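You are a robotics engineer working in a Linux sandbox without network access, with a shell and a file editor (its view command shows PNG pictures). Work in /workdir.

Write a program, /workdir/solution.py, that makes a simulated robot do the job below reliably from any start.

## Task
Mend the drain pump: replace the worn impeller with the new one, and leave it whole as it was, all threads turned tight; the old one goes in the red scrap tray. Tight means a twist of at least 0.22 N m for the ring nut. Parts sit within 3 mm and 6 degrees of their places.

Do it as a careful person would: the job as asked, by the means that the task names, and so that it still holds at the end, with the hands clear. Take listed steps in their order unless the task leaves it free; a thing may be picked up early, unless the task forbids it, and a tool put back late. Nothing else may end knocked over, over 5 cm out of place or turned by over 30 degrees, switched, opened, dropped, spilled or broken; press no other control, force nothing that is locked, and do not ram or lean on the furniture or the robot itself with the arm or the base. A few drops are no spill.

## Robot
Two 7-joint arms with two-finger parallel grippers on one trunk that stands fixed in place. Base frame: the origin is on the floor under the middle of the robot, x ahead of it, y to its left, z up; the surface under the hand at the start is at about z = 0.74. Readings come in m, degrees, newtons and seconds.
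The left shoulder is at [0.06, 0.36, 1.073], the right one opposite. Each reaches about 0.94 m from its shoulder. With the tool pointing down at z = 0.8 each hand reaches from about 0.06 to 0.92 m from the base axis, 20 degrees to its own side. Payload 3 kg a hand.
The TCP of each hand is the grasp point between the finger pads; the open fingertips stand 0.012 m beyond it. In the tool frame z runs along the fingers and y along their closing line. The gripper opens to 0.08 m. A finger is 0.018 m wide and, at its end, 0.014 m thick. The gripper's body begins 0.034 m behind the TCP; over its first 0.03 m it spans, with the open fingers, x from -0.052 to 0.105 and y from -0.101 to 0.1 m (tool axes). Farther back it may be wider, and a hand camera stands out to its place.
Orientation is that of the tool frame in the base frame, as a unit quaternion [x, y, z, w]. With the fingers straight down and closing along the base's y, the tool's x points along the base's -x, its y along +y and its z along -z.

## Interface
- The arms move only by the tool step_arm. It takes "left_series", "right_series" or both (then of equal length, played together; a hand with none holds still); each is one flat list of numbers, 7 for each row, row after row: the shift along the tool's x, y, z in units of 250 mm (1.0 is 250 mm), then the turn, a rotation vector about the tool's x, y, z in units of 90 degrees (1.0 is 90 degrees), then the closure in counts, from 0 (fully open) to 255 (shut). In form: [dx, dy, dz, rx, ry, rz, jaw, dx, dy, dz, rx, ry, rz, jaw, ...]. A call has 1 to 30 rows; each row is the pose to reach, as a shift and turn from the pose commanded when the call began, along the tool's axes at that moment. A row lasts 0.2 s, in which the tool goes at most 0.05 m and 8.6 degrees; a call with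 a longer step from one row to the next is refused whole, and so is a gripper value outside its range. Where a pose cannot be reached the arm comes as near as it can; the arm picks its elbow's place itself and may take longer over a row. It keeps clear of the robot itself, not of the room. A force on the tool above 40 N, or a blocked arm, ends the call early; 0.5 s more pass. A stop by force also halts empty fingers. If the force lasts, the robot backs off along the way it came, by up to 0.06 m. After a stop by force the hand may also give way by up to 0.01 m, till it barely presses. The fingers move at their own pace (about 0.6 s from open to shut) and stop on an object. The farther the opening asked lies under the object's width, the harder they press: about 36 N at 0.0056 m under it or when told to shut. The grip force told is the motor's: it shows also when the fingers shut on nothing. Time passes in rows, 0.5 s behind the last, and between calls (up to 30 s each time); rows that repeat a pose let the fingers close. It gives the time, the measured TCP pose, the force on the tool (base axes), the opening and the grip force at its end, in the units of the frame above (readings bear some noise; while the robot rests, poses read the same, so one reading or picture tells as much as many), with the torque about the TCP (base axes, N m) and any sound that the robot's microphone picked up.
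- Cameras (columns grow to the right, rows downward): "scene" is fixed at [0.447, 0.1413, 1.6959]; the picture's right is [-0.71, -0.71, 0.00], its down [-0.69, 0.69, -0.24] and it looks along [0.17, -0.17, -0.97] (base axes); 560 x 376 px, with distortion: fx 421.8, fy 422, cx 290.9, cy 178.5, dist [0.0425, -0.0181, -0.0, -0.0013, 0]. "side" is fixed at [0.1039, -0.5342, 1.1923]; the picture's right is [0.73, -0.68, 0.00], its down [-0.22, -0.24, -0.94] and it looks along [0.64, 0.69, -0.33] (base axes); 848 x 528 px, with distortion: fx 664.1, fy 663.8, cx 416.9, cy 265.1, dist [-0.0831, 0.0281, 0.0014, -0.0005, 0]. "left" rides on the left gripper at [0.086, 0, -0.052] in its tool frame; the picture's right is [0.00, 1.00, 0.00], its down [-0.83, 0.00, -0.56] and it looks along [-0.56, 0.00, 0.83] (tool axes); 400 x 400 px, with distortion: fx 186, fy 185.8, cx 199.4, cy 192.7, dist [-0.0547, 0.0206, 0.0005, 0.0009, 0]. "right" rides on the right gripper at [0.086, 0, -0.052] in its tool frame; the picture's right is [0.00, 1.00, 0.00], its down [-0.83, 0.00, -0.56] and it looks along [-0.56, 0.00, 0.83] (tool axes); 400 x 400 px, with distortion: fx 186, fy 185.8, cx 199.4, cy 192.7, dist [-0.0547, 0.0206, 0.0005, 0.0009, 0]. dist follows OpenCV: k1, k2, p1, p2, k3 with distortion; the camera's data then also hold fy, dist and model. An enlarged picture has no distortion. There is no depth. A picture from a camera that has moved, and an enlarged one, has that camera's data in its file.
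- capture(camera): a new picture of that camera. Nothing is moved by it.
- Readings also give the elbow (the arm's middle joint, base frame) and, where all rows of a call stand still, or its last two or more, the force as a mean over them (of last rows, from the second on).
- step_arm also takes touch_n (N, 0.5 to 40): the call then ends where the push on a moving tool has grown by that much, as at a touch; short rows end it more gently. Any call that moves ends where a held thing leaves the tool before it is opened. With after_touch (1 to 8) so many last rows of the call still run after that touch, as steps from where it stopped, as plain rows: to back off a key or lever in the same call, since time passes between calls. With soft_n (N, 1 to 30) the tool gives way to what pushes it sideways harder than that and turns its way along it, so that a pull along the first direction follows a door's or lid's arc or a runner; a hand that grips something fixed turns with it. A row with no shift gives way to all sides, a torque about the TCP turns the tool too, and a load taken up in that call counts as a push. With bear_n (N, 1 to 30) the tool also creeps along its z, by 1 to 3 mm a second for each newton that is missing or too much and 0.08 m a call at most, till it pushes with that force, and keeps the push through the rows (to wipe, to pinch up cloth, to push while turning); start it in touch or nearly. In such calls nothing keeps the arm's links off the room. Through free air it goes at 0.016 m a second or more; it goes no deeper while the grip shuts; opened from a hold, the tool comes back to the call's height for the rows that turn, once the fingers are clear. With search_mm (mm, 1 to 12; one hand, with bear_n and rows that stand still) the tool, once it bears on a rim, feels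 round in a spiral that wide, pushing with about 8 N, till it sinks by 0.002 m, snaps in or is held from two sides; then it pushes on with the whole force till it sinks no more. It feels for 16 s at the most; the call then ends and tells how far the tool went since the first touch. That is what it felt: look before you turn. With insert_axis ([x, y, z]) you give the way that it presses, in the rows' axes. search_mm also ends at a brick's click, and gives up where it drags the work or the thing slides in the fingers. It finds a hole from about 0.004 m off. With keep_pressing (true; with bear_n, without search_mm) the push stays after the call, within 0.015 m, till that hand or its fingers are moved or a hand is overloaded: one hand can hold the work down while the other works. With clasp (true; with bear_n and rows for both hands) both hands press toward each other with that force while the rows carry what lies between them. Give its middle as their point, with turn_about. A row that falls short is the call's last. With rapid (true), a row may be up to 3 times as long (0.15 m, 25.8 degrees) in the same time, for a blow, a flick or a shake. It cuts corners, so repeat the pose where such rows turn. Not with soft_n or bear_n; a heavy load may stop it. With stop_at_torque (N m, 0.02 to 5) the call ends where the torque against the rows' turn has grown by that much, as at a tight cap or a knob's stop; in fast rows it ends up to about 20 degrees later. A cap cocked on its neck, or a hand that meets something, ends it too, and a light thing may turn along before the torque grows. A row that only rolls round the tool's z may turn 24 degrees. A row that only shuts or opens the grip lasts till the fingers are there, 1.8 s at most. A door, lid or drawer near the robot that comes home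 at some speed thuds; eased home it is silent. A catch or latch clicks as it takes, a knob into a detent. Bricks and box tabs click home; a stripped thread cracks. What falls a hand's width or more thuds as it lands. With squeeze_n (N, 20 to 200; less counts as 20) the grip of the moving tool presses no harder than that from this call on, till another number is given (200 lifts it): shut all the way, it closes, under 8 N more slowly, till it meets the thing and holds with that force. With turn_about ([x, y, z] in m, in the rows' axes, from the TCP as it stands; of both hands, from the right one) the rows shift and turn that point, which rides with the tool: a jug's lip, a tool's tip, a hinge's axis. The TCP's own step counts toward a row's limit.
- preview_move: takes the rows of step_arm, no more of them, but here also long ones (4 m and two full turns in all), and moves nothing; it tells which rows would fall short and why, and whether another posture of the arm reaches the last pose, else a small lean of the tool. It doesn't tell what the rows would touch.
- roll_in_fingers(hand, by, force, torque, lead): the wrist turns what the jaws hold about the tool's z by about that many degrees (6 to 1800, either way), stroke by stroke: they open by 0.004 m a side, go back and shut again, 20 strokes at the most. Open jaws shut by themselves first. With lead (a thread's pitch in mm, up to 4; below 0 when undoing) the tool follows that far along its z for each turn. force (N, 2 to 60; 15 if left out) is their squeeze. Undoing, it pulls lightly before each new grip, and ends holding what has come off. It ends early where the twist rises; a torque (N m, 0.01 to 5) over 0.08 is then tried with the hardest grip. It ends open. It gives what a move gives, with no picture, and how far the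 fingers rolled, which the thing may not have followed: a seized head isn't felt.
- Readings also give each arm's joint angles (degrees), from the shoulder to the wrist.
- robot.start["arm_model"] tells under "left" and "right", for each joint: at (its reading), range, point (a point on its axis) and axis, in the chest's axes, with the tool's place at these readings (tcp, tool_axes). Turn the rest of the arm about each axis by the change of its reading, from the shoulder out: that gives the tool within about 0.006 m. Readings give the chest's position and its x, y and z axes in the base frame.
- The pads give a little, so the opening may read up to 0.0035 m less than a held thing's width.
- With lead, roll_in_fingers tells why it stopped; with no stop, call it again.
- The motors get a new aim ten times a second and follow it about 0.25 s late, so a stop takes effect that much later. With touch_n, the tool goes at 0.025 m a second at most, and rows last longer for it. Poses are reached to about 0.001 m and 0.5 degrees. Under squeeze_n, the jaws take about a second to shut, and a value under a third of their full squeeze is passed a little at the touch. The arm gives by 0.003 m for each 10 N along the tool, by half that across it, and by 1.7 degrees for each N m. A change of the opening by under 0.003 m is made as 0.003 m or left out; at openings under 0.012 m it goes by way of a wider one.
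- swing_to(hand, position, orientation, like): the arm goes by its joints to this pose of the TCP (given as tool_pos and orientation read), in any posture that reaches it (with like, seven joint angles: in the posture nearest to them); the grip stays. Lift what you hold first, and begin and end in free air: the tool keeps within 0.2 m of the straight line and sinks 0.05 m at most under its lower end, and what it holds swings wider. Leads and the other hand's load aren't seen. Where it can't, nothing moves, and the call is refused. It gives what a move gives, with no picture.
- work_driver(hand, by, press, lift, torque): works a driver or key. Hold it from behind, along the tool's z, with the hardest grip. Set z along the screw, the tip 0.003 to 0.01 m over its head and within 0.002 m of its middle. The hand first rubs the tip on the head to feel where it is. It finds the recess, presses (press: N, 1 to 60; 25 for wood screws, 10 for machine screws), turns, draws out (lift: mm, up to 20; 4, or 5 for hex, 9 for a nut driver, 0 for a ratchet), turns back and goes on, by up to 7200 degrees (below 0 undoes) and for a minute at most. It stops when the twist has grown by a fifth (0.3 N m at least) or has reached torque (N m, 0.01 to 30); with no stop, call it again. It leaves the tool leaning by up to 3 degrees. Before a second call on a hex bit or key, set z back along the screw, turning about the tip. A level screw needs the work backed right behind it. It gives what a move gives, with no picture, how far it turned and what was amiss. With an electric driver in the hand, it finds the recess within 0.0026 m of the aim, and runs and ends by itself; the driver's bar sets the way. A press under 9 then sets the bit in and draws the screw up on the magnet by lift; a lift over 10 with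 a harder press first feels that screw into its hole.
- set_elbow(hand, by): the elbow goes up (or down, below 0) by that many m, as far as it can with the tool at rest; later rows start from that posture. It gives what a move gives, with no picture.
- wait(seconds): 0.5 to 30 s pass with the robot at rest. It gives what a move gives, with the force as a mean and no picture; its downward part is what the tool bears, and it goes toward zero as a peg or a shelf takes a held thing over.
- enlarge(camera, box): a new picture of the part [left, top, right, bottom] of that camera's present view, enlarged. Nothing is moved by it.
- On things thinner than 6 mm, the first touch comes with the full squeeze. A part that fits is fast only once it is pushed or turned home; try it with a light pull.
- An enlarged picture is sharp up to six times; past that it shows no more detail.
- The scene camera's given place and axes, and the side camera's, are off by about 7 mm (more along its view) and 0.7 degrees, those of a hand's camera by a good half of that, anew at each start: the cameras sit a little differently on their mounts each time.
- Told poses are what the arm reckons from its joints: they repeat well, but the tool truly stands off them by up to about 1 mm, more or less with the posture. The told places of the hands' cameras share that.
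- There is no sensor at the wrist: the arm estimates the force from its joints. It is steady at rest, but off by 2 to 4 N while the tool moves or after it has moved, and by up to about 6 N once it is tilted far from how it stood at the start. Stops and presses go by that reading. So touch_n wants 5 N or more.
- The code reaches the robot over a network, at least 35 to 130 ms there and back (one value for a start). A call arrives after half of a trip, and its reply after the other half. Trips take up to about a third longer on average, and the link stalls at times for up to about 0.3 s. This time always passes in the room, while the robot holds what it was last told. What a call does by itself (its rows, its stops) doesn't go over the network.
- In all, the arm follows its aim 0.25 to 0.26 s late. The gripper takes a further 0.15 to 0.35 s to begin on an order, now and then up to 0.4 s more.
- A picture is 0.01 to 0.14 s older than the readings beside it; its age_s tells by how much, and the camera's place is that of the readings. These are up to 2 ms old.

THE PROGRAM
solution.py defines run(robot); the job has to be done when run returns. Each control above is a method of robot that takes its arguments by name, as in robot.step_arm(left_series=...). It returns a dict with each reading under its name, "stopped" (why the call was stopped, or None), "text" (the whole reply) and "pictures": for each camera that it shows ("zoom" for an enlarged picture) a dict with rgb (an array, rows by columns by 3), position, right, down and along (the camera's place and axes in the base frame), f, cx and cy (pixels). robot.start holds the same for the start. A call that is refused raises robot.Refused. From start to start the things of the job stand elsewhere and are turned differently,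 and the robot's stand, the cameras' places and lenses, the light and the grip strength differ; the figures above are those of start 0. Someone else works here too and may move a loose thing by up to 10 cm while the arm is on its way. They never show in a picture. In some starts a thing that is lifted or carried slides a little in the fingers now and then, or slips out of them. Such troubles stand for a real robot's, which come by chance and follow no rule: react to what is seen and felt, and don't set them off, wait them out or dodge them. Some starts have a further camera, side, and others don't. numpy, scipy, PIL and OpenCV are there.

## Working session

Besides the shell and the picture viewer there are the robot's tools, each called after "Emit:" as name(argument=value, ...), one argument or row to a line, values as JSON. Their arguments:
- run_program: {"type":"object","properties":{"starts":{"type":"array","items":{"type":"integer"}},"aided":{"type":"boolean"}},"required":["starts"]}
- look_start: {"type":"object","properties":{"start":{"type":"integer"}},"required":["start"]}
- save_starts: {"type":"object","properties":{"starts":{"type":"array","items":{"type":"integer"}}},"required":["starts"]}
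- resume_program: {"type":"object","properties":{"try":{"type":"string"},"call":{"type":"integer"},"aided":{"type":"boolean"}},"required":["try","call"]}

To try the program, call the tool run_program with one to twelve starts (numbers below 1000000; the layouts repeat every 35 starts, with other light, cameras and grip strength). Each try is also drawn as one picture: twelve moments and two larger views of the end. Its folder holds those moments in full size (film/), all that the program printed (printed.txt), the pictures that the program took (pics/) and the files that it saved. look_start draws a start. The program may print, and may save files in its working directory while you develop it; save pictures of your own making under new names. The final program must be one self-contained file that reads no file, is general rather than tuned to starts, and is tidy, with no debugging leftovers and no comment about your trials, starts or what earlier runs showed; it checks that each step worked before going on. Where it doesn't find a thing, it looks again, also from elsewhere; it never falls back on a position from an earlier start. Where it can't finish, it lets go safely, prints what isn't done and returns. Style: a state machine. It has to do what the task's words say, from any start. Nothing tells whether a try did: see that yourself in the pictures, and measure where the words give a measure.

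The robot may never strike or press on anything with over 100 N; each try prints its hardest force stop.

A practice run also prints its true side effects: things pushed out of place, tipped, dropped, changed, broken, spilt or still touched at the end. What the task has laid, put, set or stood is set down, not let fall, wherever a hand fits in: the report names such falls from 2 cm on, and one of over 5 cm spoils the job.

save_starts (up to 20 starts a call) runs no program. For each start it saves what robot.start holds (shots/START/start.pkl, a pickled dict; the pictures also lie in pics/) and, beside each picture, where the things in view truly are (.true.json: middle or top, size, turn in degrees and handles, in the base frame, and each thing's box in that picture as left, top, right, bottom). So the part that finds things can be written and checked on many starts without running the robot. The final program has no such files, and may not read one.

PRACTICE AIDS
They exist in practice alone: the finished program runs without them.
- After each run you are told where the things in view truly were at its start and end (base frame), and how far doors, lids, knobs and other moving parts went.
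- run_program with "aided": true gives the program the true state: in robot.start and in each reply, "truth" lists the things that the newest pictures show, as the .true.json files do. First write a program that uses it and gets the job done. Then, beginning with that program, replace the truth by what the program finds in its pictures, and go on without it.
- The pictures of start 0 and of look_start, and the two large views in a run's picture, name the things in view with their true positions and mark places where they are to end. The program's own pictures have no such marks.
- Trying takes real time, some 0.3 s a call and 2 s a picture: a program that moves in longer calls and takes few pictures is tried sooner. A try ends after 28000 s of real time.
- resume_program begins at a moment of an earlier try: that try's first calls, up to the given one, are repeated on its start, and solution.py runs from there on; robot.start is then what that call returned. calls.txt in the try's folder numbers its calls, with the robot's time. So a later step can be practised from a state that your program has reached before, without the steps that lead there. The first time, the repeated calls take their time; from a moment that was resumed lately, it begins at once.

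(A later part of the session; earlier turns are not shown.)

View /workdir/v/scenes0.png

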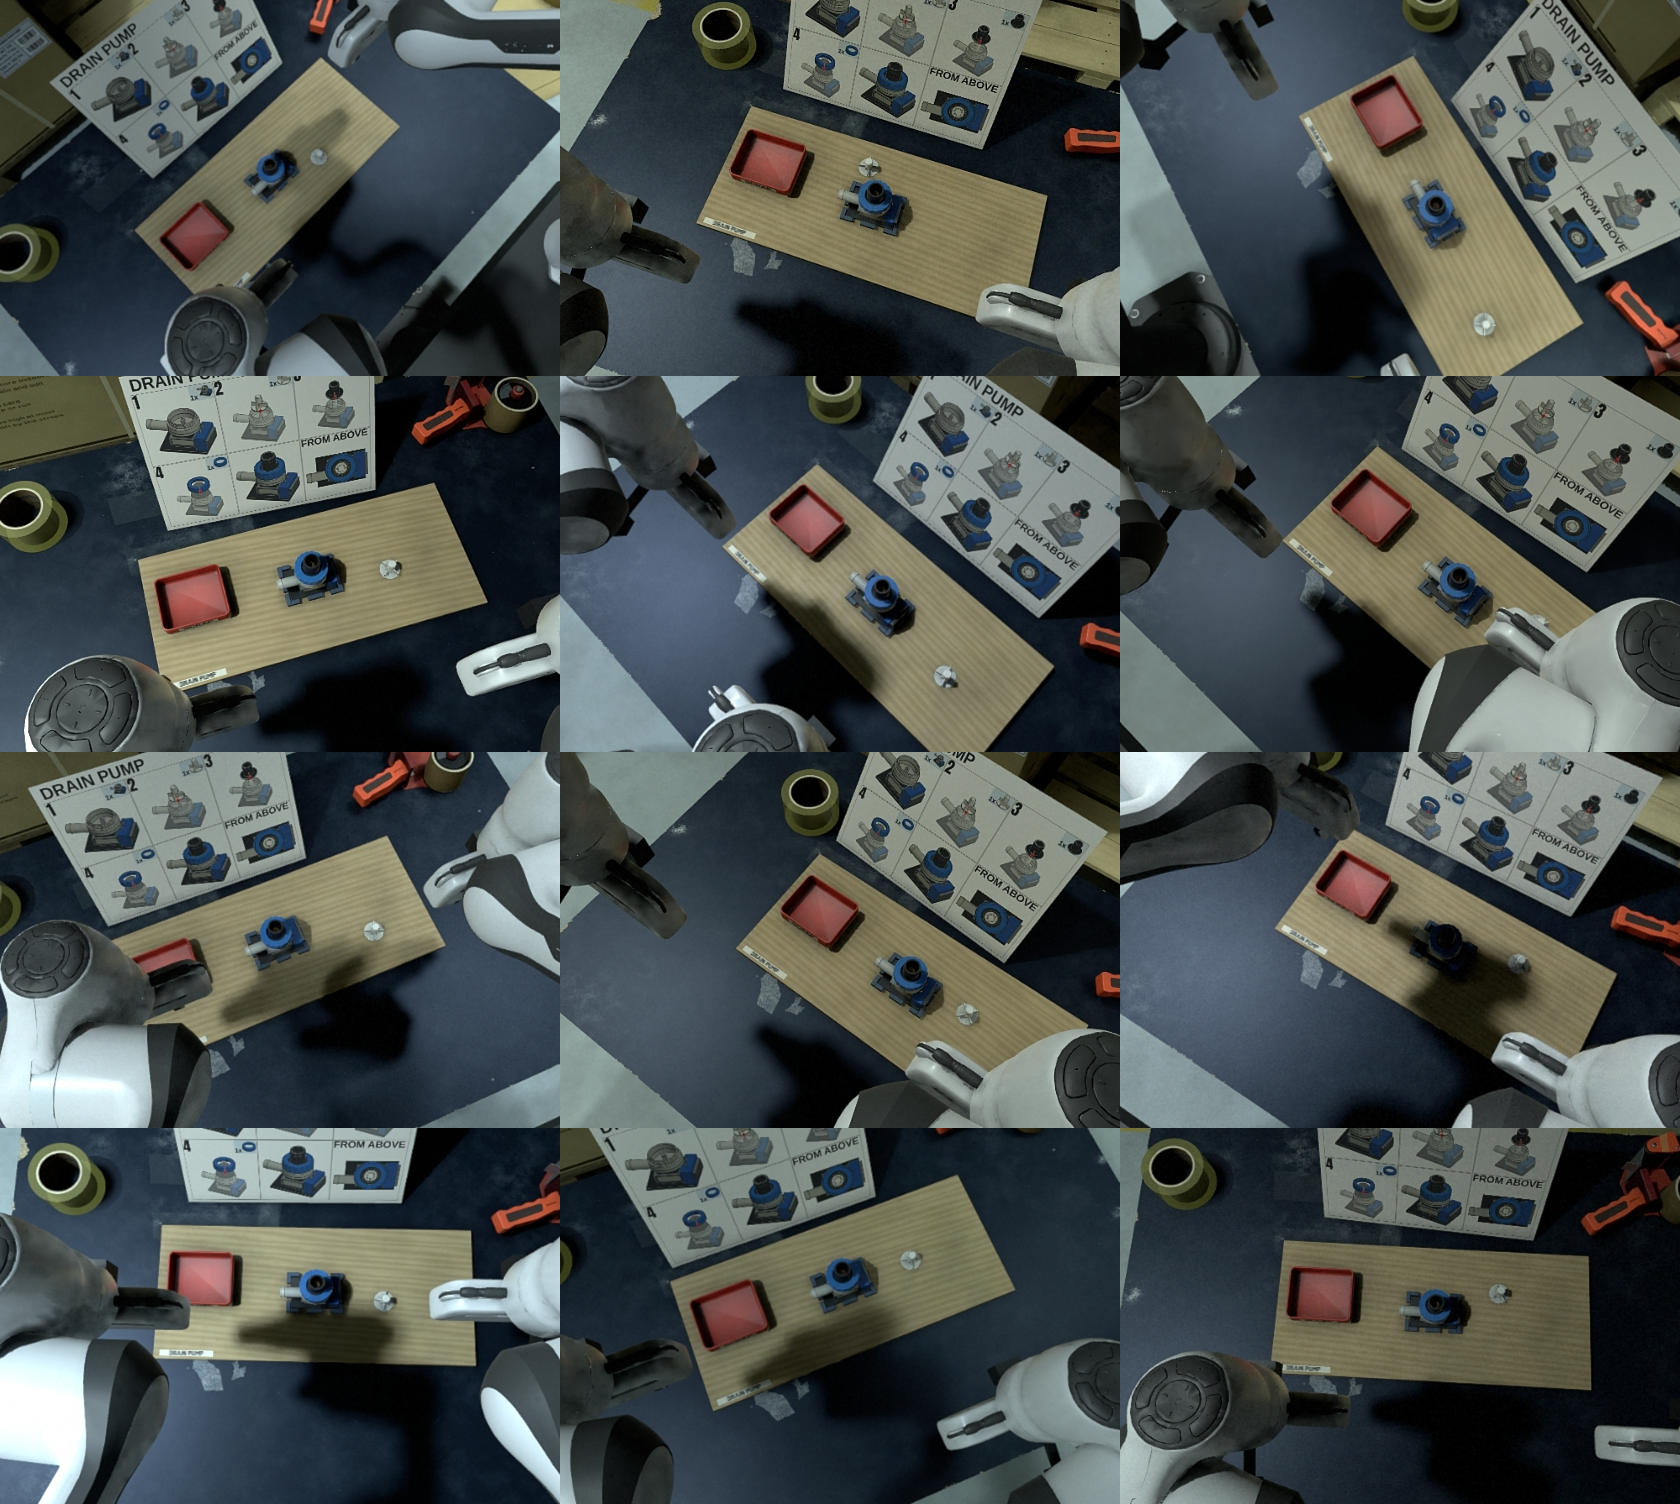

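```bash
cd /workdir && cat > tab.py <<'E'
import json,pickle,glob
import numpy as np
for s in range(35):
    T={}
    for f in glob.glob(f'shots/{s}/pics/*.true.json'):
        for t in json.load(open(f))['things']: T[t['name']]=t
    st=pickle.load(open(f'shots/{s}/start.pkl','rb'))
    g=lambda n: T[n]['centre'] if n in T else None
    p=np.array(g('ring nut'))
    rel=lambda n: (np.array(g(n))-p).round(3)[:2].tolist() if n in T else None
    print(s,'S' if 'side' in st['pictures'] else '-',p.tolist(),T['ring nut']['yaw'],'new',rel('new impeller'),'tray',rel('red scrap tray'),'leaf',g('drain pump leaflet'),st['pictures']['scene']['position'].round(2).tolist(),st['pictures']['scene']['f'], st['pictures']['right']['f'],st['pictures']['right']['rgb'].shape[:2])
E
python3 tab.py
```

```text
0 S [0.655, 0.0, 0.819] -90.0 new [-0.045, -0.109] tray [0.02, 0.215] leaf [0.943, -0.017, 0.873] [0.45, 0.14, 1.7] 421.8 186.0 (400, 400)
1 S [0.755, 0.0, 0.819] -90.0 new [0.076, 0.034] tray [0.02, 0.215] leaf None [0.45, -0.06, 1.67] 522.1 186.0 (400, 400)
2 S [0.755, -0.1, 0.819] -90.0 new [-0.024, -0.214] tray [0.02, 0.215] leaf None [0.63, -0.23, 1.7] 513.2 186.0 (400, 400)
3 S [0.755, -0.15, 0.819] -90.0 new [-0.021, -0.15] tray [0.02, 0.215] leaf None [0.45, -0.03, 1.68] 522.1 186.0 (400, 400)
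4 S [0.755, -0.1, 0.819] -90.0 new [-0.019, -0.174] tray [0.02, 0.215] leaf None [0.53, -0.26, 1.68] 522.1 186.0 (400, 400)
5 S [0.705, -0.05, 0.819] -90.0 new [0.045, -0.145] tray [0.02, 0.215] leaf None [0.47, -0.15, 1.65] 522.1 186.0 (400, 400)
6 S [0.655, -0.1, 0.819] -90.0 new [-0.051, -0.183] tray [0.02, 0.215] leaf [0.909, -0.019, 0.873] [0.36, -0.01, 1.72] 522.1 186.0 (400, 400)
7 S [0.805, -0.1, 0.819] -90.0 new [0.018, -0.117] tray [0.02, 0.215] leaf None [0.51, -0.19, 1.67] 522.1 186.0 (400, 400)
8 S [0.705, -0.05, 0.819] -90.0 new [0.05, -0.134] tray [0.02, 0.215] leaf None [0.44, -0.13, 1.66] 494.4 186.0 (400, 400)
9 S [0.705, 0.05, 0.819] -90.0 new [-0.013, -0.131] tray [0.02, 0.215] leaf None [0.52, 0.09, 1.69] 502.6 186.0 (400, 400)
10 S [0.755, -0.15, 0.819] -90.0 new [-0.002, -0.139] tray [0.02, 0.215] leaf None [0.5, -0.04, 1.68] 515.1 186.0 (400, 400)
11 S [0.755, -0.05, 0.819] -90.0 new [0.044, -0.125] tray [0.02, 0.215] leaf None [0.55, -0.01, 1.72] 522.1 186.0 (400, 400)
12 S [0.705, -0.1, 0.819] -90.0 new [0.073, -0.11] tray [0.02, 0.215] leaf None [0.48, -0.09, 1.68] 505.0 186.0 (400, 400)
13 S [0.705, -0.1, 0.819] -90.0 new [0.015, -0.094] tray [0.02, 0.215] leaf None [0.26, -0.22, 1.98] 522.1 186.0 (400, 400)
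14 S [0.655, 0.0, 0.819] -90.0 new [0.035, -0.154] tray [0.02, 0.215] leaf None [0.45, 0.13, 1.7] 431.9 186.0 (400, 400)
15 S [0.705, -0.05, 0.819] -90.0 new [0.077, 0.042] tray [0.02, 0.215] leaf None [0.42, 0.09, 1.66] 511.9 186.0 (400, 400)
16 S [0.705, 0.05, 0.819] -90.0 new [-0.01, -0.201] tray [0.02, 0.215] leaf None [0.63, 0.12, 1.72] 463.5 186.0 (400, 400)
17 S [0.755, -0.05, 0.819] -90.0 new [-0.006, -0.208] tray [0.02, 0.215] leaf None [0.51, -0.28, 1.68] 522.1 186.0 (400, 400)
18 S [0.755, -0.1, 0.819] -90.0 new [-0.006, -0.132] tray [0.02, 0.215] leaf None [0.55, -0.0, 1.69] 456.3 186.0 (400, 400)
19 S [0.705, -0.1, 0.819] -90.0 new [0.088, -0.024] tray [0.02, 0.215] leaf None [0.43, -0.04, 1.68] 522.1 186.0 (400, 400)
20 S [0.705, -0.1, 0.819] -90.0 new [-0.001, -0.202] tray [0.02, 0.215] leaf None [0.34, -0.13, 2.01] 522.1 186.0 (400, 400)
21 S [0.705, -0.05, 0.819] -90.0 new [0.081, -0.009] tray [0.02, 0.215] leaf None [0.48, -0.08, 1.69] 486.6 186.0 (400, 400)
22 S [0.755, -0.05, 0.819] -90.0 new [0.088, 0.009] tray [0.02, 0.215] leaf None [0.55, 0.04, 1.71] 522.1 186.0 (400, 400)
23 S [0.705, -0.05, 0.819] -90.0 new [0.074, -0.065] tray [0.02, 0.215] leaf None [0.45, -0.05, 1.7] 522.1 186.0 (400, 400)
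24 S [0.655, -0.05, 0.819] -90.0 new [0.039, -0.114] tray [0.02, 0.215] leaf None [0.26, -0.16, 1.99] 522.1 186.0 (400, 400)
25 S [0.655, -0.05, 0.819] -90.0 new [-0.018, -0.165] tray [0.02, 0.215] leaf [0.919, -0.073, 0.873] [0.39, -0.06, 1.69] 522.1 186.0 (400, 400)
26 S [0.805, -0.05, 0.819] -90.0 new [0.044, -0.176] tray [0.02, 0.215] leaf None [0.84, 0.01, 1.72] 427.6 186.0 (400, 400)
27 S [0.705, 0.05, 0.819] -90.0 new [0.067, -0.07] tray [0.02, 0.215] leaf None [0.47, 0.21, 1.67] 446.5 186.0 (400, 400)
28 S [0.705, -0.05, 0.819] -90.0 new [0.042, -0.16] tray [0.02, 0.215] leaf None [0.44, -0.0, 1.73] 522.1 186.0 (400, 400)
29 S [0.755, -0.1, 0.819] -90.0 new [0.092, 0.008] tray [0.02, 0.215] leaf None [0.5, -0.03, 1.69] 522.1 186.0 (400, 400)
30 S [0.755, 0.0, 0.819] -90.0 new [0.074, 0.062] tray [0.02, 0.215] leaf None [0.5, -0.13, 1.66] 522.1 186.0 (400, 400)
31 S [0.755, -0.1, 0.819] -90.0 new [0.045, -0.144] tray [0.02, 0.215] leaf None [0.51, -0.03, 1.68] 522.1 186.0 (400, 400)
32 S [0.805, -0.1, 0.819] -90.0 new [0.041, -0.122] tray [0.02, 0.215] leaf None [0.68, 0.02, 1.73] 522.1 186.0 (400, 400)
33 S [0.805, -0.05, 0.819] -90.0 new [0.016, -0.117] tray [0.02, 0.215] leaf None [0.57, -0.04, 1.72] 522.1 186.0 (400, 400)
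34 S [0.755, -0.05, 0.819] -90.0 new [-0.009, -0.229] tray [0.02, 0.215] leaf None [0.54, -0.17, 1.71] 394.0 186.0 (400, 400)
```

```bash
cd /workdir && cat > solution.py <<'E'
import numpy as np
from PIL import Image
def run(robot):
    print(dir(robot))
    def z(cam,box,name):
        r=robot.enlarge(camera=cam,box=box)
        p=r['pictures']['zoom']
        print(name,{k:(v if k!='rgb' else v.shape) for k,v in p.items()})
        Image.fromarray(p['rgb']).save(name+'.png')
        return r
    r=z('side',[440,140,770,420],'leaf')
    print(r['text'])
    z('side',[390,305,510,425],'pump')
    z('side',[455,400,520,465],'imp')
    z('side',[545,175,665,295],'leaf2')
    z('side',[640,190,750,300],'leaf3')
    z('side',[470,160,580,270],'leaf1')
    z('side',[450,250,560,360],'leaf4')
    z('side',[600,290,720,410],'leaf6')
E
```

```text
(no output)
```

Emit:
run_program(
  starts=[0],
)

```text
start 0: the program ran to its end; ended at 3 s after 8 calls; force stops 0; side effects: none; picture: runs/003_start0/film.png
truly, at the start (base frame, m): new impeller middle [0.61, -0.109, 0.77], turned 31.0 degrees; pump cover middle [0.655, 0.0, 0.834], turned -90.0 degrees; ring nut middle [0.655, 0.0, 0.819], turned -90.0 degrees; worn impeller middle [0.655, 0.0, 0.816], turned -90.0 degrees; pump scrap top [0.675, 0.215, 0.758], turned -90.0 degrees; red scrap tray middle [0.675, 0.215, 0.769], turned -90.0 degrees; drain pump body middle [0.655, 0.007, 0.787], turned -90.0 degrees; drain pump board middle [0.655, 0.0, 0.751], turned -90.0 degrees; orange tape gun middle [0.916, -0.44, 0.782], turned 8.0 degrees; drain pump leaflet middle [0.943, -0.017, 0.873], turned -91.0 degrees; orange gun brake knob middle [0.89, -0.534, 0.823], turned to 0.0 degrees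 (shut 0.0, open 180.0); orange gun tape guide middle [0.957, -0.433, 0.786], turned to -0.2 degrees (shut 0.0, open 38.0)
truly, at the end (base frame, m): new impeller middle [0.61, -0.109, 0.77], turned 31.0 degrees; pump cover middle [0.655, 0.0, 0.834], turned -90.0 degrees; ring nut middle [0.655, 0.0, 0.819], turned -90.0 degrees; worn impeller middle [0.655, 0.0, 0.816], turned -90.0 degrees; pump scrap top [0.675, 0.215, 0.758], turned -90.0 degrees; red scrap tray middle [0.675, 0.215, 0.769], turned -90.0 degrees; drain pump body middle [0.655, 0.007, 0.787], turned -90.0 degrees; drain pump board middle [0.655, 0.0, 0.751], turned -90.0 degrees; orange tape gun middle [0.916, -0.44, 0.782], turned 8.0 degrees; drain pump leaflet middle [0.943, -0.017, 0.873], turned -91.0 degrees; orange gun brake knob middle [0.89, -0.534, 0.823], turned to 0.0 degrees (shut 0.0, open 180.0); orange gun tape guide middle [0.957, -0.433, 0.786], turned to -0.2 degrees (shut 0.0, open 38.0)
truly, parts that move: orange gun brake knob turns from 0 (shut) to 180 (open) degrees: 0 at the start, 0 to 0 on the way, 0 at the end; orange gun tape guide turns from 0 (shut) to 38 (open) degrees: -0.2 at the start, -0.2 to -0.2 on the way, -0.2 at the end
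_getattr__', '__getattribute__', '__getstate__', '__gt__', '__hash__', '__init__', '__init_subclass__', '__le__', '__lt__', '__module__', '__ne__', '__new__', '__reduce__', '__reduce_ex__', '__repr__', '__setattr__', '__sizeof__', '__static_attributes__', '__str__', '__subclasshook__', '__weakref__', '_answer', '_n', 'start']
leaf {'position': array([ 0.1039, -0.5342,  1.1923]), 'right': array([ 0.7318, -0.6815,  0.    ]), 'down': array([-0.2244, -0.2409, -0.9443]), 'along': array([ 0.6435,  0.691 , -0.3292]), 'f': 1216.7, 'cx': 70.6, 'cy': 235.9, 'age_s': 0.084, 'rgb': (527, 848, 3)}
1.83 times; it has an f, cx and cy of its own
pump {'position': array([ 0.1039, -0.5342,  1.1923]), 'right': array([ 0.7318, -0.6815,  0.    ]), 'down': array([-0.2244, -0.2409, -0.9443]), 'along': array([ 0.6435,  0.691 , -0.3292]), 'f': 2894.0, 'cx': 278.7, 'cy': -174.0, 'age_s': 0.07, 'rgb': (527, 848, 3)}
imp {'position': array([ 0.1039, -0.5342,  1.1923]), 'right': array([ 0.7318, -0.6815,  0.    ]), 'down': array([-0.2244, -0.2409, -0.9443]), 'along': array([ 0.6435,  0.691 , -0.3292]), 'f': 5283.2, 'cx': -142.0, 'cy': -1077.0, 'age_s': 0.078, 'rgb': (527, 848, 3)}
leaf2 {'position': array([ 0.1039, -0.5342,  1.1923]), 'right': array([ 0.7318, -0.6815,  0.    ]), 'down': array([-0.2244, -0.2409, -0.9443]), 'along': array([ 0.6435,  0.691 , -0.3292]), 'f': 2875.7, 'cx': -399.0, 'cy': 396.4, 'age_s': 0.086, 'rgb': (527, 848, 3)}
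leaf3 {'position': array([ 0.1039, -0.5342,  1.1923]), 'right': array([ 0.7318, -0.6815,  0.    ]), 'down': array([-0.2244, -0.2409, -0.9443]), 'along': array([ 0.6435,  0.691 , -0.3292]), 'f': 3111.6, 'cx': -901.7, 'cy': 361.0, 'age_s': 0.12, 'rgb': (527, 848, 3)}
leaf1 {'position': array([ 0.1039, -0.5342,  1.1923]), 'right': array([ 0.7318, -0.6815,  0.    ]), 'down': array([-0.2244, -0.2409, -0.9443]), 'along': array([ 0.6435,  0.691 , -0.3292]), 'f': 3152.7, 'cx': -92.4, 'cy': 503.3, 'age_s': 0.062, 'rgb': (527, 848, 3)}
leaf4 {'position': array([ 0.1039, -0.5342,  1.1923]), 'right': array([ 0.7318, -0.6815,  0.    ]), 'down': array([-0.2244, -0.2409, -0.9443]), 'along': array([ 0.6435,  0.691 , -0.3292]), 'f': 3165.0, 'cx': 2.1, 'cy': 72.3, 'age_s': 0.106, 'rgb': (527, 848, 3)}
leaf6 {'position': array([ 0.1039, -0.5342,  1.1923]), 'right': array([ 0.7318, -0.6815,  0.    ]), 'down': array([-0.2244, -0.2409, -0.9443]), 'along': array([ 0.6435,  0.691 , -0.3292]), 'f': 2851.4, 'cx': -635.9, 'cy': -107.5, 'age_s': 0.074, 'rgb': (527, 848, 3)}
```

```bash
cd /workdir && ls runs/003_start0 runs/003_start0/* | head -60; cd runs/003_start0; python3 -c "
from PIL import Image
import glob,os
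fs=['leaf1','leaf2','leaf3','leaf4','leaf6','pump']
W=Image.new('RGB',(848*2,527*3))
for i,f in enumerate(fs):
    W.paste(Image.open(glob.glob('**/'+f+'.png',recursive=True)[0]),(848*(i%2),527*(i//2)))
W.save('/workdir/v/a.png')
"
```

```text
runs/003_start0/calls.txt
runs/003_start0/film.png
runs/003_start0/imp.png
runs/003_start0/leaf.png
runs/003_start0/leaf1.png
runs/003_start0/leaf2.png
runs/003_start0/leaf3.png
runs/003_start0/leaf4.png
runs/003_start0/leaf6.png
runs/003_start0/printed.txt
runs/003_start0/pump.png
runs/003_start0/solution.py

runs/003_start0:
calls.txt
film
film.png
imp.png
leaf.png
leaf1.png
leaf2.png
leaf3.png
leaf4.png
leaf6.png
pics
printed.txt
pump.png
solution.py

runs/003_start0/film:
00_0s.png
01_0s.png
02_0s.png
03_0s.png
04_0s.png
05_0s.png
06_3s.png
07_3s.png
08_3s.png
09_3s.png
10_3s.png
11_3s.png

runs/003_start0/pics:
000_left.json
000_left.png
000_right.json
000_right.png
000_scene.json
000_scene.png
000_side.json
000_side.png
001_zoom.json
001_zoom.png
002_zoom.json
002_zoom.png
003_zoom.json
003_zoom.png
004_zoom.json
004_zoom.png
```

View /workdir/v/a.png

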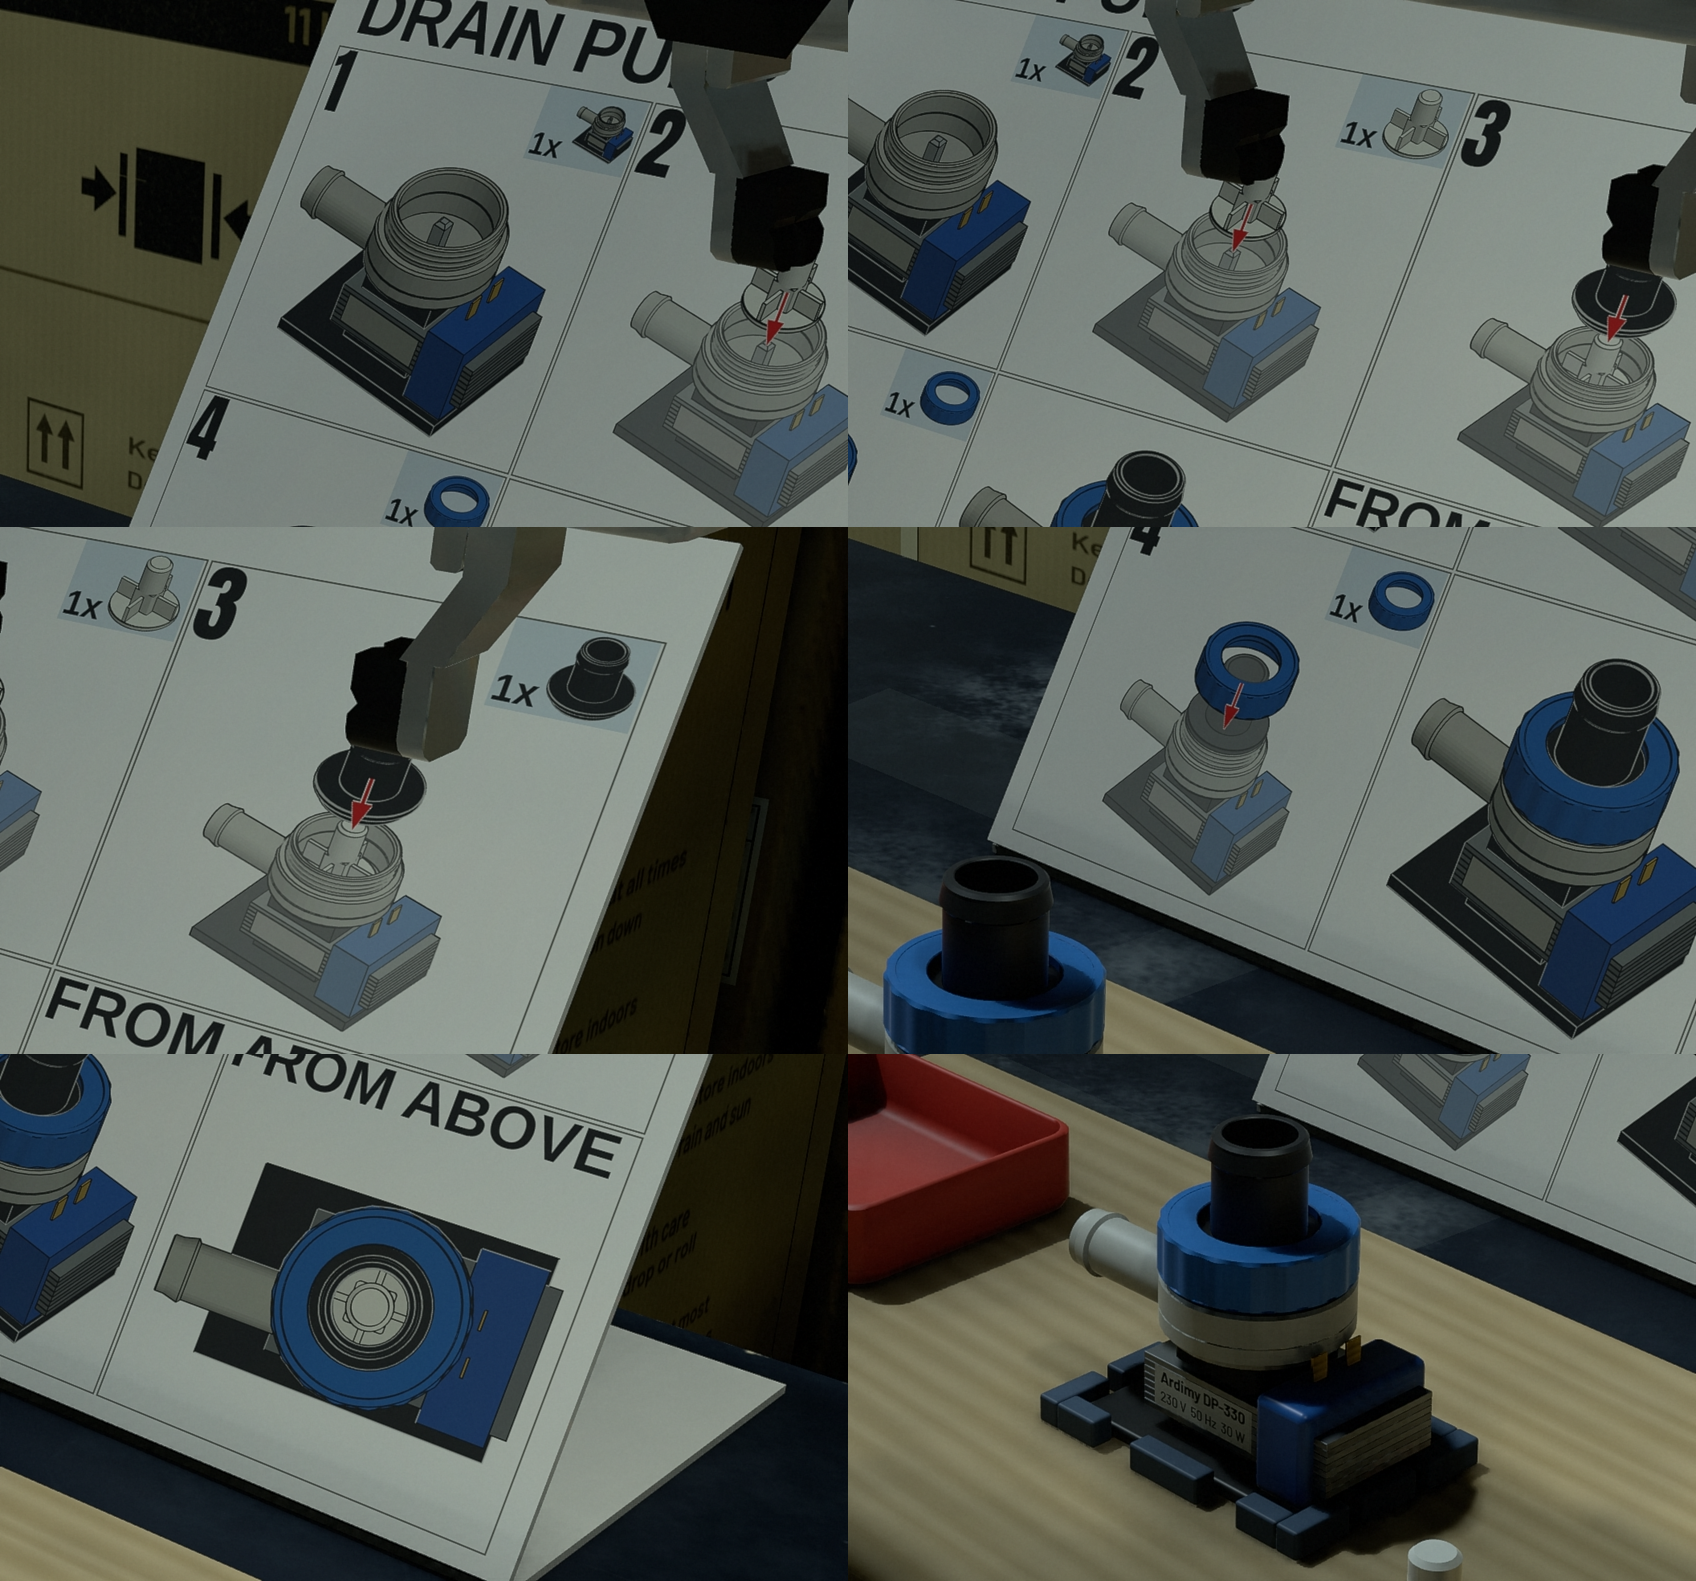

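```bash
cd /workdir/runs/003_start0; python3 -c "
from PIL import Image
W=Image.new('RGB',(848*2,527))
W.paste(Image.open('imp.png'),(0,0))
W.paste(Image.open('leaf1.png').crop((350,150,560,280)).resize((848,527),Image.LANCZOS),(848,0))
W.save('/workdir/v/a.png')
"; cat calls.txt
```

```text
1 0.1 s enlarge
2 0.6 s enlarge
3 0.9 s enlarge
4 1.2 s enlarge
5 1.6 s enlarge
6 1.9 s enlarge
7 2.2 s enlarge
8 2.5 s enlarge
```

View /workdir/v/a.png

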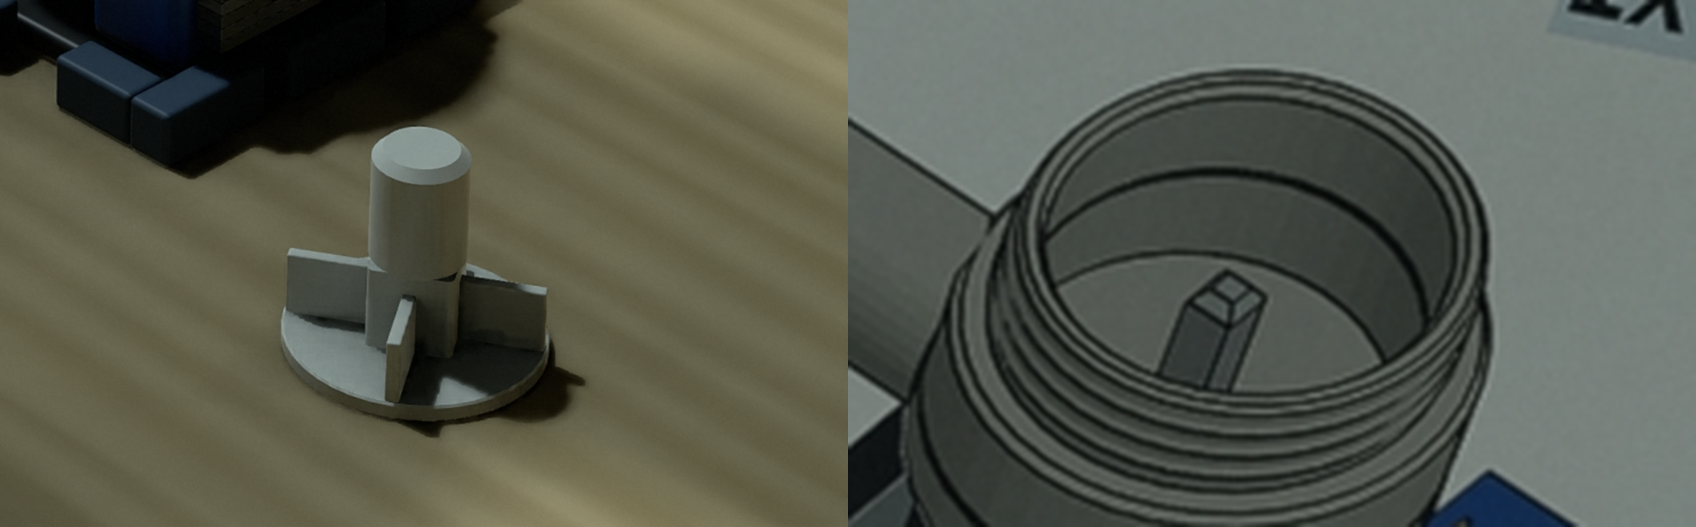

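```bash
mkdir -p /workdir/dev && cd /workdir && cat > dev/xlib.py <<'E'
import numpy as np, pickle, json
from PIL import Image
from scipy.spatial.transform import Rotation as Rot
np.set_printoptions(precision=4,suppress=True,linewidth=160)
DOWN=np.diag([-1.,1,-1])
def Rz(d): return Rot.from_euler('z',d,degrees=True).as_matrix()
def Ry(d): return Rot.from_euler('y',d,degrees=True).as_matrix()
def ori(yaw,lean=0): return Rz(yaw)@Ry(-lean)@DOWN
class X:
    def __init__(s,robot):
        s.robot=robot; s.r=robot.start; s.jaw={'left':0,'right':0}; s.n=0; s.T={}; s.upd(s.r)
    def upd(s,r):
        if 'right_tool_pos' in r: s.r=r
        for t in (r.get('truth') or []):
            if isinstance(t,dict): s.T[t['name']]=t
        return r
    def pose(s,h):
        return np.array(s.r[h+'_tool_pos']),Rot.from_quat(s.r[h+'_orientation']).as_matrix()
    def show(s,h,tag,r=None):
        r=r or s.r
        print(tag,'t',r['t'],'p',r[h+'_tool_pos'],'q',r[h+'_orientation'],'F',r[h+'_wrist_force'],'T',r[h+'_ft_torque'],'w',r[h+'_grip_width'],r[h+'_finger_force'],'stop',r['stopped'],'j',r[h+'_joint angles'])
    def go(s,h,p=None,R=None,jaw=None,step=0.04,dstep=8,hold=0,tag=None,**kw):
        p0,R0=s.pose(h)
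        p=p0 if p is None else np.array(p,float); R=R0 if R is None else R
        if jaw is not None: s.jaw[h]=jaw
        d=R0.T@(p-p0); w=Rot.from_matrix(R0.T@R).as_rotvec(degrees=True)
        n=int(max(1,np.ceil(np.linalg.norm(d)/step),np.ceil(np.linalg.norm(w)/dstep)))
        if n+hold>30:
            f=28/n if not hold else (30-hold)/n
            s.go(h,p0+(p-p0)*f*.95,R0@Rot.from_rotvec(w*f*.95,degrees=True).as_matrix(),step=step,dstep=dstep,**kw)
            if s.r['stopped']: return s.r
            return s.go(h,p,R,step=step,dstep=dstep,hold=hold,tag=tag,**kw)
        rows=[]
        for i in list(range(1,n+1))+[n]*hold: rows+=list(d*i/n/0.25)+list(w*i/n/90)+[s.jaw[h]]
        r=s.upd(s.robot.step_arm(**{h+'_series':[float(x) for x in rows]},**kw))
        s.show(h,tag or 'go')
        return r
    def rel(s,h,d=(0,0,0),w=(0,0,0),n=1,jaw=None,hold=0,tag='rel',**kw):
        if jaw is not None: s.jaw[h]=jaw
        rows=[]; d=np.array(d,float); w=np.array(w,float)
        for i in list(range(1,n+1))+[n]*hold: rows+=list(d*i/n/0.25)+list(w*i/n/90)+[s.jaw[h]]
        r=s.upd(s.robot.step_arm(**{h+'_series':[float(x) for x in rows]},**kw))
        s.show(h,tag)
        return r
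    def zoom(s,cam,P,half,name,view=None):
        c=view or s.r['pictures'].get(cam) or s.upd(s.robot.capture(camera=cam))['pictures'][cam]
        v=np.array(P)-c['position']; z=v@c['along']
        u=c['cx']+c['f']*(v@c['right'])/z; w=c['cy']+c['f']*(v@c['down'])/z; k=c['f']*half/z
        H,W=c['rgb'].shape[:2]
        box=[max(0,int(u-k)),max(0,int(w-k)),min(W,int(u+k)),min(H,int(w+k))]
        r=s.robot.enlarge(camera=cam,box=box); 
        for t in (r.get('truth') or []): s.T[t['name']]=t
        p=r['pictures']['zoom']; Image.fromarray(p['rgb']).save(name+'.png')
        pickle.dump((p,{k:v for k,v in s.r.items() if k!='pictures'},s.T),open(name+'.pkl','wb'))
        print('zoom',name,box,p['rgb'].shape,p['f'],p['cx'],p['cy'])
        return r
E
cat > dev/e1.py <<'E'
def run(robot):
    x=X(robot); h='right'
    print(type(robot.start.get('truth')), str(robot.start.get('truth'))[:300])
    P=np.array(x.T['ring nut']['centre']); print(P)
    r=x.go(h,[P[0],P[1],0.93],ori(0),hold=1); print(r['text']); print(list(r['pictures']), list(r))
    r=x.zoom(h,P,0.06,'a0'); print(r['text'],list(r))
    x.go(h,[P[0],P[1],0.88],ori(0),hold=1)
    x.zoom(h,P,0.05,'a1')
    x.go(h,[P[0],P[1],0.826],ori(0),step=0.01,hold=1)
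    x.zoom(h,P,0.05,'a2')
    side=robot.start['pictures']['side']
    x.zoom('side',P+[0,0,0.02],0.09,'s0',side)
    r=x.rel(h,jaw=255,hold=2,tag='shut'); print(r['text'])
    x.zoom(h,P,0.05,'a3')
    x.zoom('side',P+[0,0,0.02],0.05,'s1',side)
    for i in range(4):
        r=x.upd(robot.roll_in_fingers(hand=h,by=-240,force=30,lead=-3)); print(r['text'])
        x.zoom('side',P+[0,0,0.02],0.05,'s%d'%(i+2),side); print(x.T['ring nut'],x.T['drain pump body'])
        if r[h+'_finger_force']>5: break
E
cat dev/xlib.py dev/e1.py > solution.py
```

```text
(no output)
```

Emit:
run_program(
  starts=[0],
  aided=true,
)

```text
start 0: the program ran to its end; ended at 97 s after 22 calls; force stops 0; side effects: none; picture: runs/004_start0/film.png
truly, at the start (base frame, m): new impeller middle [0.61, -0.109, 0.77], turned 31.0 degrees; pump cover middle [0.655, 0.0, 0.834], turned -90.0 degrees; ring nut middle [0.655, 0.0, 0.819], turned -90.0 degrees; worn impeller middle [0.655, 0.0, 0.816], turned -90.0 degrees; pump scrap top [0.675, 0.215, 0.758], turned -90.0 degrees; red scrap tray middle [0.675, 0.215, 0.769], turned -90.0 degrees; drain pump body middle [0.655, 0.007, 0.787], turned -90.0 degrees; drain pump board middle [0.655, 0.0, 0.751], turned -90.0 degrees; orange tape gun middle [0.916, -0.44, 0.782], turned 8.0 degrees; drain pump leaflet middle [0.943, -0.017, 0.873], turned -91.0 degrees; orange gun brake knob middle [0.89, -0.534, 0.823], turned to 0.0 degrees (shut 0.0, open 180.0); orange gun tape guide middle [0.957, -0.433, 0.786], turned to -0.2 degrees (shut 0.0, open 38.0)
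truly, at the end (base frame, m): new impeller middle [0.61, -0.109, 0.77], turned 31.0 degrees; pump cover middle [0.655, 0.0, 0.834], turned -89.0 degrees; ring nut middle [0.655, 0.0, 0.826], turned 151.0 degrees; pump scrap top [0.675, 0.215, 0.758], turned -90.0 degrees; drain pump body middle [0.655, 0.007, 0.787], turned -89.0 degrees; drain pump board middle [0.655, 0.0, 0.751], turned -90.0 degrees; red scrap tray middle [0.675, 0.215, 0.769], turned -90.0 degrees; drain pump leaflet middle [0.943, -0.017, 0.873], turned -91.0 degrees
truly, parts that move: orange gun brake knob turns from 0 (shut) to 180 (open) degrees: 0 at the start, 0 to 0 on the way, 0 at the end; orange gun tape guide turns from 0 (shut) to 38 (open) degrees: -0.2 at the start, -0.2 to -0.2 on the way, -0.2 at the end
0.83]} {'name': 'drain pump body', 'centre': [0.655, 0.007, 0.787], 'size': [0.113, 0.06, 0.066], 'yaw': -89.0, 'tilt': 0, 'foot_top_z': [0.754, 0.82]}
t: 76.5
left_tool_pos: [0.4725, 0.2261, 1.0325]
left_orientation: [0.0, 1.0, 0.0, 0.0]
left_wrist_force: [0.3, 0.5, -0.7]
left_mean force: [0.23, 0.38, -0.74]
left_ft_torque: [-0.06, 0.02, -0.06]
left_grip_width: 0.08
left_finger_force: 0.0
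left_joint angles: [10.0, -17.1, 7.8, 143.1, 2.8, 53.9, 15.8]
left_elbow: [0.0431, 0.3521, 1.3988]
right_tool_pos: [0.6547, 0.0005, 0.8302]
right_orientation: [1.0, 0.005, 0.001, 0.001]
right_wrist_force: [-2.6, 1.4, -0.7]
right_mean force: [-2.53, 1.42, -0.6]
right_ft_torque: [-0.25, -0.16, -0.05]
right_grip_width: 0.0728
right_finger_force: 0.0
right_joint angles: [3.0, 49.8, 34.5, 90.0, -34.0, 51.1, -130.6]
right_elbow: [0.3421, -0.2983, 1.2251]
chest position: [-0.0, -0.0, 1.0729]
chest axes: [[1.0, 0.0, 0.0], [0.0, 1.0, 0.0], [0.0, 0.0, 1.0]]
fingers rolled: -240.0
strokes: 3
zoom s4 [408, 289, 487, 368] (527, 848, 3) 4410.3 220.1 -158.7
{'name': 'ring nut', 'centre': [0.655, 0.0, 0.824], 'size': [0.059, 0.059, 0.015], 'yaw': -89.0, 'tilt': 0, 'foot_top_z': [0.817, 0.832]} {'name': 'drain pump body', 'centre': [0.655, 0.007, 0.787], 'size': [0.113, 0.06, 0.066], 'yaw': -89.0, 'tilt': 0, 'foot_top_z': [0.754, 0.82]}
t: 97.3
left_tool_pos: [0.4725, 0.2261, 1.0325]
left_orientation: [0.0, 1.0, 0.0, 0.0]
left_wrist_force: [0.5, 0.2, -0.9]
left_mean force: [0.46, 0.19, -0.88]
left_ft_torque: [0.0, -0.09, -0.14]
left_grip_width: 0.08
left_finger_force: 0.0
left_joint angles: [10.0, -17.1, 7.8, 143.1, 2.8, 53.9, 15.8]
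left_elbow: [0.0431, 0.3521, 1.3988]
right_tool_pos: [0.6549, 0.0003, 0.8319]
right_orientation: [0.862, 0.506, 0.002, -0.002]
right_wrist_force: [1.2, 0.6, 0.8]
right_mean force: [1.29, 0.63, 0.78]
right_ft_torque: [-0.25, 0.31, 0.04]
right_grip_width: 0.0728
right_finger_force: 0.1
right_joint angles: [-3.2, 53.5, 43.1, 89.4, -42.4, 54.2, -187.0]
right_elbow: [0.3529, -0.3201, 1.2119]
chest position: [-0.0, -0.0, 1.0729]
chest axes: [[1.0, 0.0, 0.0], [0.0, 1.0, 0.0], [0.0, 0.0, 1.0]]
fingers rolled: -240.0
strokes: 2
zoom s5 [408, 289, 487, 368] (527, 848, 3) 4410.3 220.1 -158.7
{'name': 'ring nut', 'centre': [0.655, 0.0, 0.826], 'size': [0.059, 0.059, 0.015], 'yaw': 151.0, 'tilt': 0, 'foot_top_z': [0.818, 0.834]} {'name': 'drain pump body', 'centre': [0.655, 0.007, 0.787], 'size': [0.113, 0.06, 0.066], 'yaw': -89.0, 'tilt': 0, 'foot_top_z': [0.754, 0.82]}
```

```bash
cd /workdir/runs/004_start0; grep -v '^left_\|^chest\|elbow' printed.txt | cut -c1-330 | head -90; cat > /workdir/dev/mont.py <<'E'
import sys
from PIL import Image
out,cols,w=sys.argv[1],int(sys.argv[2]),int(sys.argv[3]); fs=sys.argv[4:]
ims=[Image.open(f).convert('RGB') for f in fs]
ims=[i.resize((w,int(i.height*w/i.width)),Image.LANCZOS) for i in ims]
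h=max(i.height for i in ims)
W=Image.new('RGB',(w*cols,h*((len(ims)+cols-1)//cols)))
for k,i in enumerate(ims): W.paste(i,(w*(k%cols),h*(k//cols)))
W.save(out)
E
python3 /workdir/dev/mont.py /workdir/v/a.png 3 480 a0.png a1.png a2.png a3.png s1.png s5.png
```

```text
<class 'list'> [{'name': 'new impeller', 'centre': [0.61, -0.109, 0.77], 'size': [0.038, 0.038, 0.032], 'yaw': 31.0, 'tilt': 0, 'foot_top_z': [0.754, 0.786]}, {'name': 'pump cover', 'centre': [0.655, 0.0, 0.834], 'size': [0.05, 0.05, 0.04], 'yaw': -90.0, 'tilt': 0, 'foot_top_z': [0.814, 0.854]}, {'name': 'ring nut
[0.655 0.    0.819]
go t 2.4 p [0.6547, -0.0002, 0.9294] q [0.0, 1.0, 0.0, 0.0] F [-3.5, 0.2, 0.2] T [-0.1, -0.23, 0.0] w 0.08 0.0 stop None j [22.1, 34.5, 11.0, 90.9, -7.6, 55.4, 35.5]
t: 2.4
right_tool_pos: [0.6547, -0.0002, 0.9294]
right_orientation: [0.0, 1.0, 0.0, 0.0]
right_wrist_force: [-3.5, 0.2, 0.2]
right_ft_torque: [-0.1, -0.23, 0.0]
right_grip_width: 0.08
right_finger_force: 0.0
right_joint angles: [22.1, 34.5, 11.0, 90.9, -7.6, 55.4, 35.5]
right joints allow a turn about the tool's z of: [90.0, -270.0]
zoom a0 [139, 111, 261, 233] (400, 400, 3) 600.5 198.4 268.5
3.23 times; it has an f, cx and cy of its own ['stopped', 'text', '3.23 times; it has an f, cx and cy of its own', 'truth', 'pictures']
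go t 3.8 p [0.6551, 0.0, 0.8806] q [0.0, 1.0, 0.0, 0.0] F [-0.8, 0.6, -1.1] T [-0.07, 0.03, -0.09] w 0.08 0.1 stop None j [22.5, 38.6, 10.3, 91.7, -8.3, 50.4, 35.9]
zoom a1 [135, 136, 265, 267] (400, 400, 3) 559.8 198.3 172.8
go t 6.0 p [0.6547, -0.0006, 0.8257] q [0.0, 1.0, 0.0, 0.0] F [-1.6, 0.2, -0.6] T [-0.09, -0.01, -0.02] w 0.08 0.0 stop None j [23.2, 43.9, 9.4, 91.5, -9.1, 45.4, 36.4]
zoom a2 [106, 170, 297, 361] (400, 400, 3) 376.0 196.1 46.8
zoom s0 [376, 258, 519, 400] (527, 848, 3) 2451.7 310.3 26.3
shut t 8.3 p [0.6545, 0.0003, 0.8261] q [-0.001, 1.0, 0.0, 0.0] F [-1.6, 0.7, -0.8] T [-0.12, -0.02, 0.03] w 0.0577 36.2 stop None j [23.3, 43.9, 9.4, 91.4, -9.2, 45.5, 36.4]
t: 8.3
right_tool_pos: [0.6545, 0.0003, 0.8261]
right_orientation: [-0.001, 1.0, 0.0, 0.0]
right_wrist_force: [-1.6, 0.7, -0.8]
right_mean force: [-1.57, 0.74, -0.67]
right_ft_torque: [-0.12, -0.02, 0.03]
right_grip_width: 0.0577
right_finger_force: 36.2
right_joint angles: [23.3, 43.9, 9.4, 91.4, -9.2, 45.5, 36.4]
right joints allow a turn about the tool's z of: [110.0, -270.0]
zoom a3 [105, 170, 295, 360] (400, 400, 3) 378.0 199.3 47.0
zoom s1 [408, 289, 487, 368] (527, 848, 3) 4410.3 220.1 -158.7
t: 20.0
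right_tool_pos: [0.6552, 0.0002, 0.8277]
right_orientation: [0.865, 0.502, -0.001, -0.001]
right_wrist_force: [-1.0, 0.6, -0.9]
right_mean force: [-1.01, 0.74, -0.84]
right_ft_torque: [-0.21, -0.02, -0.05]
right_grip_width: 0.0728
right_finger_force: 0.0
right_joint angles: [-5.9, 56.6, 47.4, 88.6, -47.4, 56.5, -184.2]
fingers rolled: -240.0
strokes: 2
zoom s2 [408, 289, 487, 368] (527, 848, 3) 4410.3 220.1 -158.7
{'name': 'ring nut', 'centre': [0.655, 0.0, 0.821], 'size': [0.059, 0.059, 0.015], 'yaw': 150.0, 'tilt': 0, 'foot_top_z': [0.813, 0.829]} {'name': 'drain pump body', 'centre': [0.655, 0.007, 0.787], 'size': [0.113, 0.06, 0.066], 'yaw': -89.0, 'tilt': 0, 'foot_top_z': [0.754, 0.82]}
t: 52.5
right_tool_pos: [0.6549, 0.0005, 0.8288]
right_orientation: [0.867, -0.498, -0.001, 0.002]
right_wrist_force: [-0.4, 1.0, 0.1]
right_mean force: [-0.45, 1.0, 0.13]
right_ft_torque: [-0.17, 0.01, 0.02]
right_grip_width: 0.0728
right_finger_force: 0.2
right_joint angles: [9.7, 47.0, 25.9, 90.4, -25.2, 48.7, -75.0]
fingers rolled: -240.0
strokes: 3
zoom s3 [408, 289, 487, 368] (527, 848, 3) 4410.3 220.1 -158.7
{'name': 'ring nut', 'centre': [0.655, 0.0, 0.823], 'size': [0.059, 0.059, 0.015], 'yaw': 30.0, 'tilt': 0, 'foot_top_z': [0.815, 0.83]} {'name': 'drain pump body', 'centre': [0.655, 0.007, 0.787], 'size': [0.113, 0.06, 0.066], 'yaw': -89.0, 'tilt': 0, 'foot_top_z': [0.754, 0.82]}
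t: 76.5
right_tool_pos: [0.6547, 0.0005, 0.8302]
right_orientation: [1.0, 0.005, 0.001, 0.001]
right_wrist_force: [-2.6, 1.4, -0.7]
right_mean force: [-2.53, 1.42, -0.6]
right_ft_torque: [-0.25, -0.16, -0.05]
right_grip_width: 0.0728
right_finger_force: 0.0
right_joint angles: [3.0, 49.8, 34.5, 90.0, -34.0, 51.1, -130.6]
fingers rolled: -240.0
strokes: 3
zoom s4 [408, 289, 487, 368] (527, 848, 3) 4410.3 220.1 -158.7
{'name': 'ring nut', 'centre': [0.655, 0.0, 0.824], 'size': [0.059, 0.059, 0.015], 'yaw': -89.0, 'tilt': 0, 'foot_top_z': [0.817, 0.832]} {'name': 'drain pump body', 'centre': [0.655, 0.007, 0.787], 'size': [0.113, 0.06, 0.066], 'yaw': -89.0, 'tilt': 0, 'foot_top_z': [0.754, 0.82]}
t: 97.3
right_tool_pos: [0.6549, 0.0003, 0.8319]
right_orientation: [0.862, 0.506, 0.002, -0.002]
right_wrist_force: [1.2, 0.6, 0.8]
right_mean force: [1.29, 0.63, 0.78]
right_ft_torque: [-0.25, 0.31, 0.04]
right_grip_width: 0.0728
right_finger_force: 0.1
right_joint angles: [-3.2, 53.5, 43.1, 89.4, -42.4, 54.2, -187.0]
fingers rolled: -240.0
strokes: 2
zoom s5 [408, 289, 487, 368] (527, 848, 3) 4410.3 220.1 -158.7
{'name': 'ring nut', 'centre': [0.655, 0.0, 0.826], 'size': [0.059, 0.059, 0.015], 'yaw': 151.0, 'tilt': 0, 'foot_top_z': [0.818, 0.834]} {'name': 'drain pump body', 'centre': [0.655, 0.007, 0.787], 'size': [0.113, 0.06, 0.066], 'yaw': -89.0, 'tilt': 0, 'foot_top_z': [0.754, 0.82]}
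```

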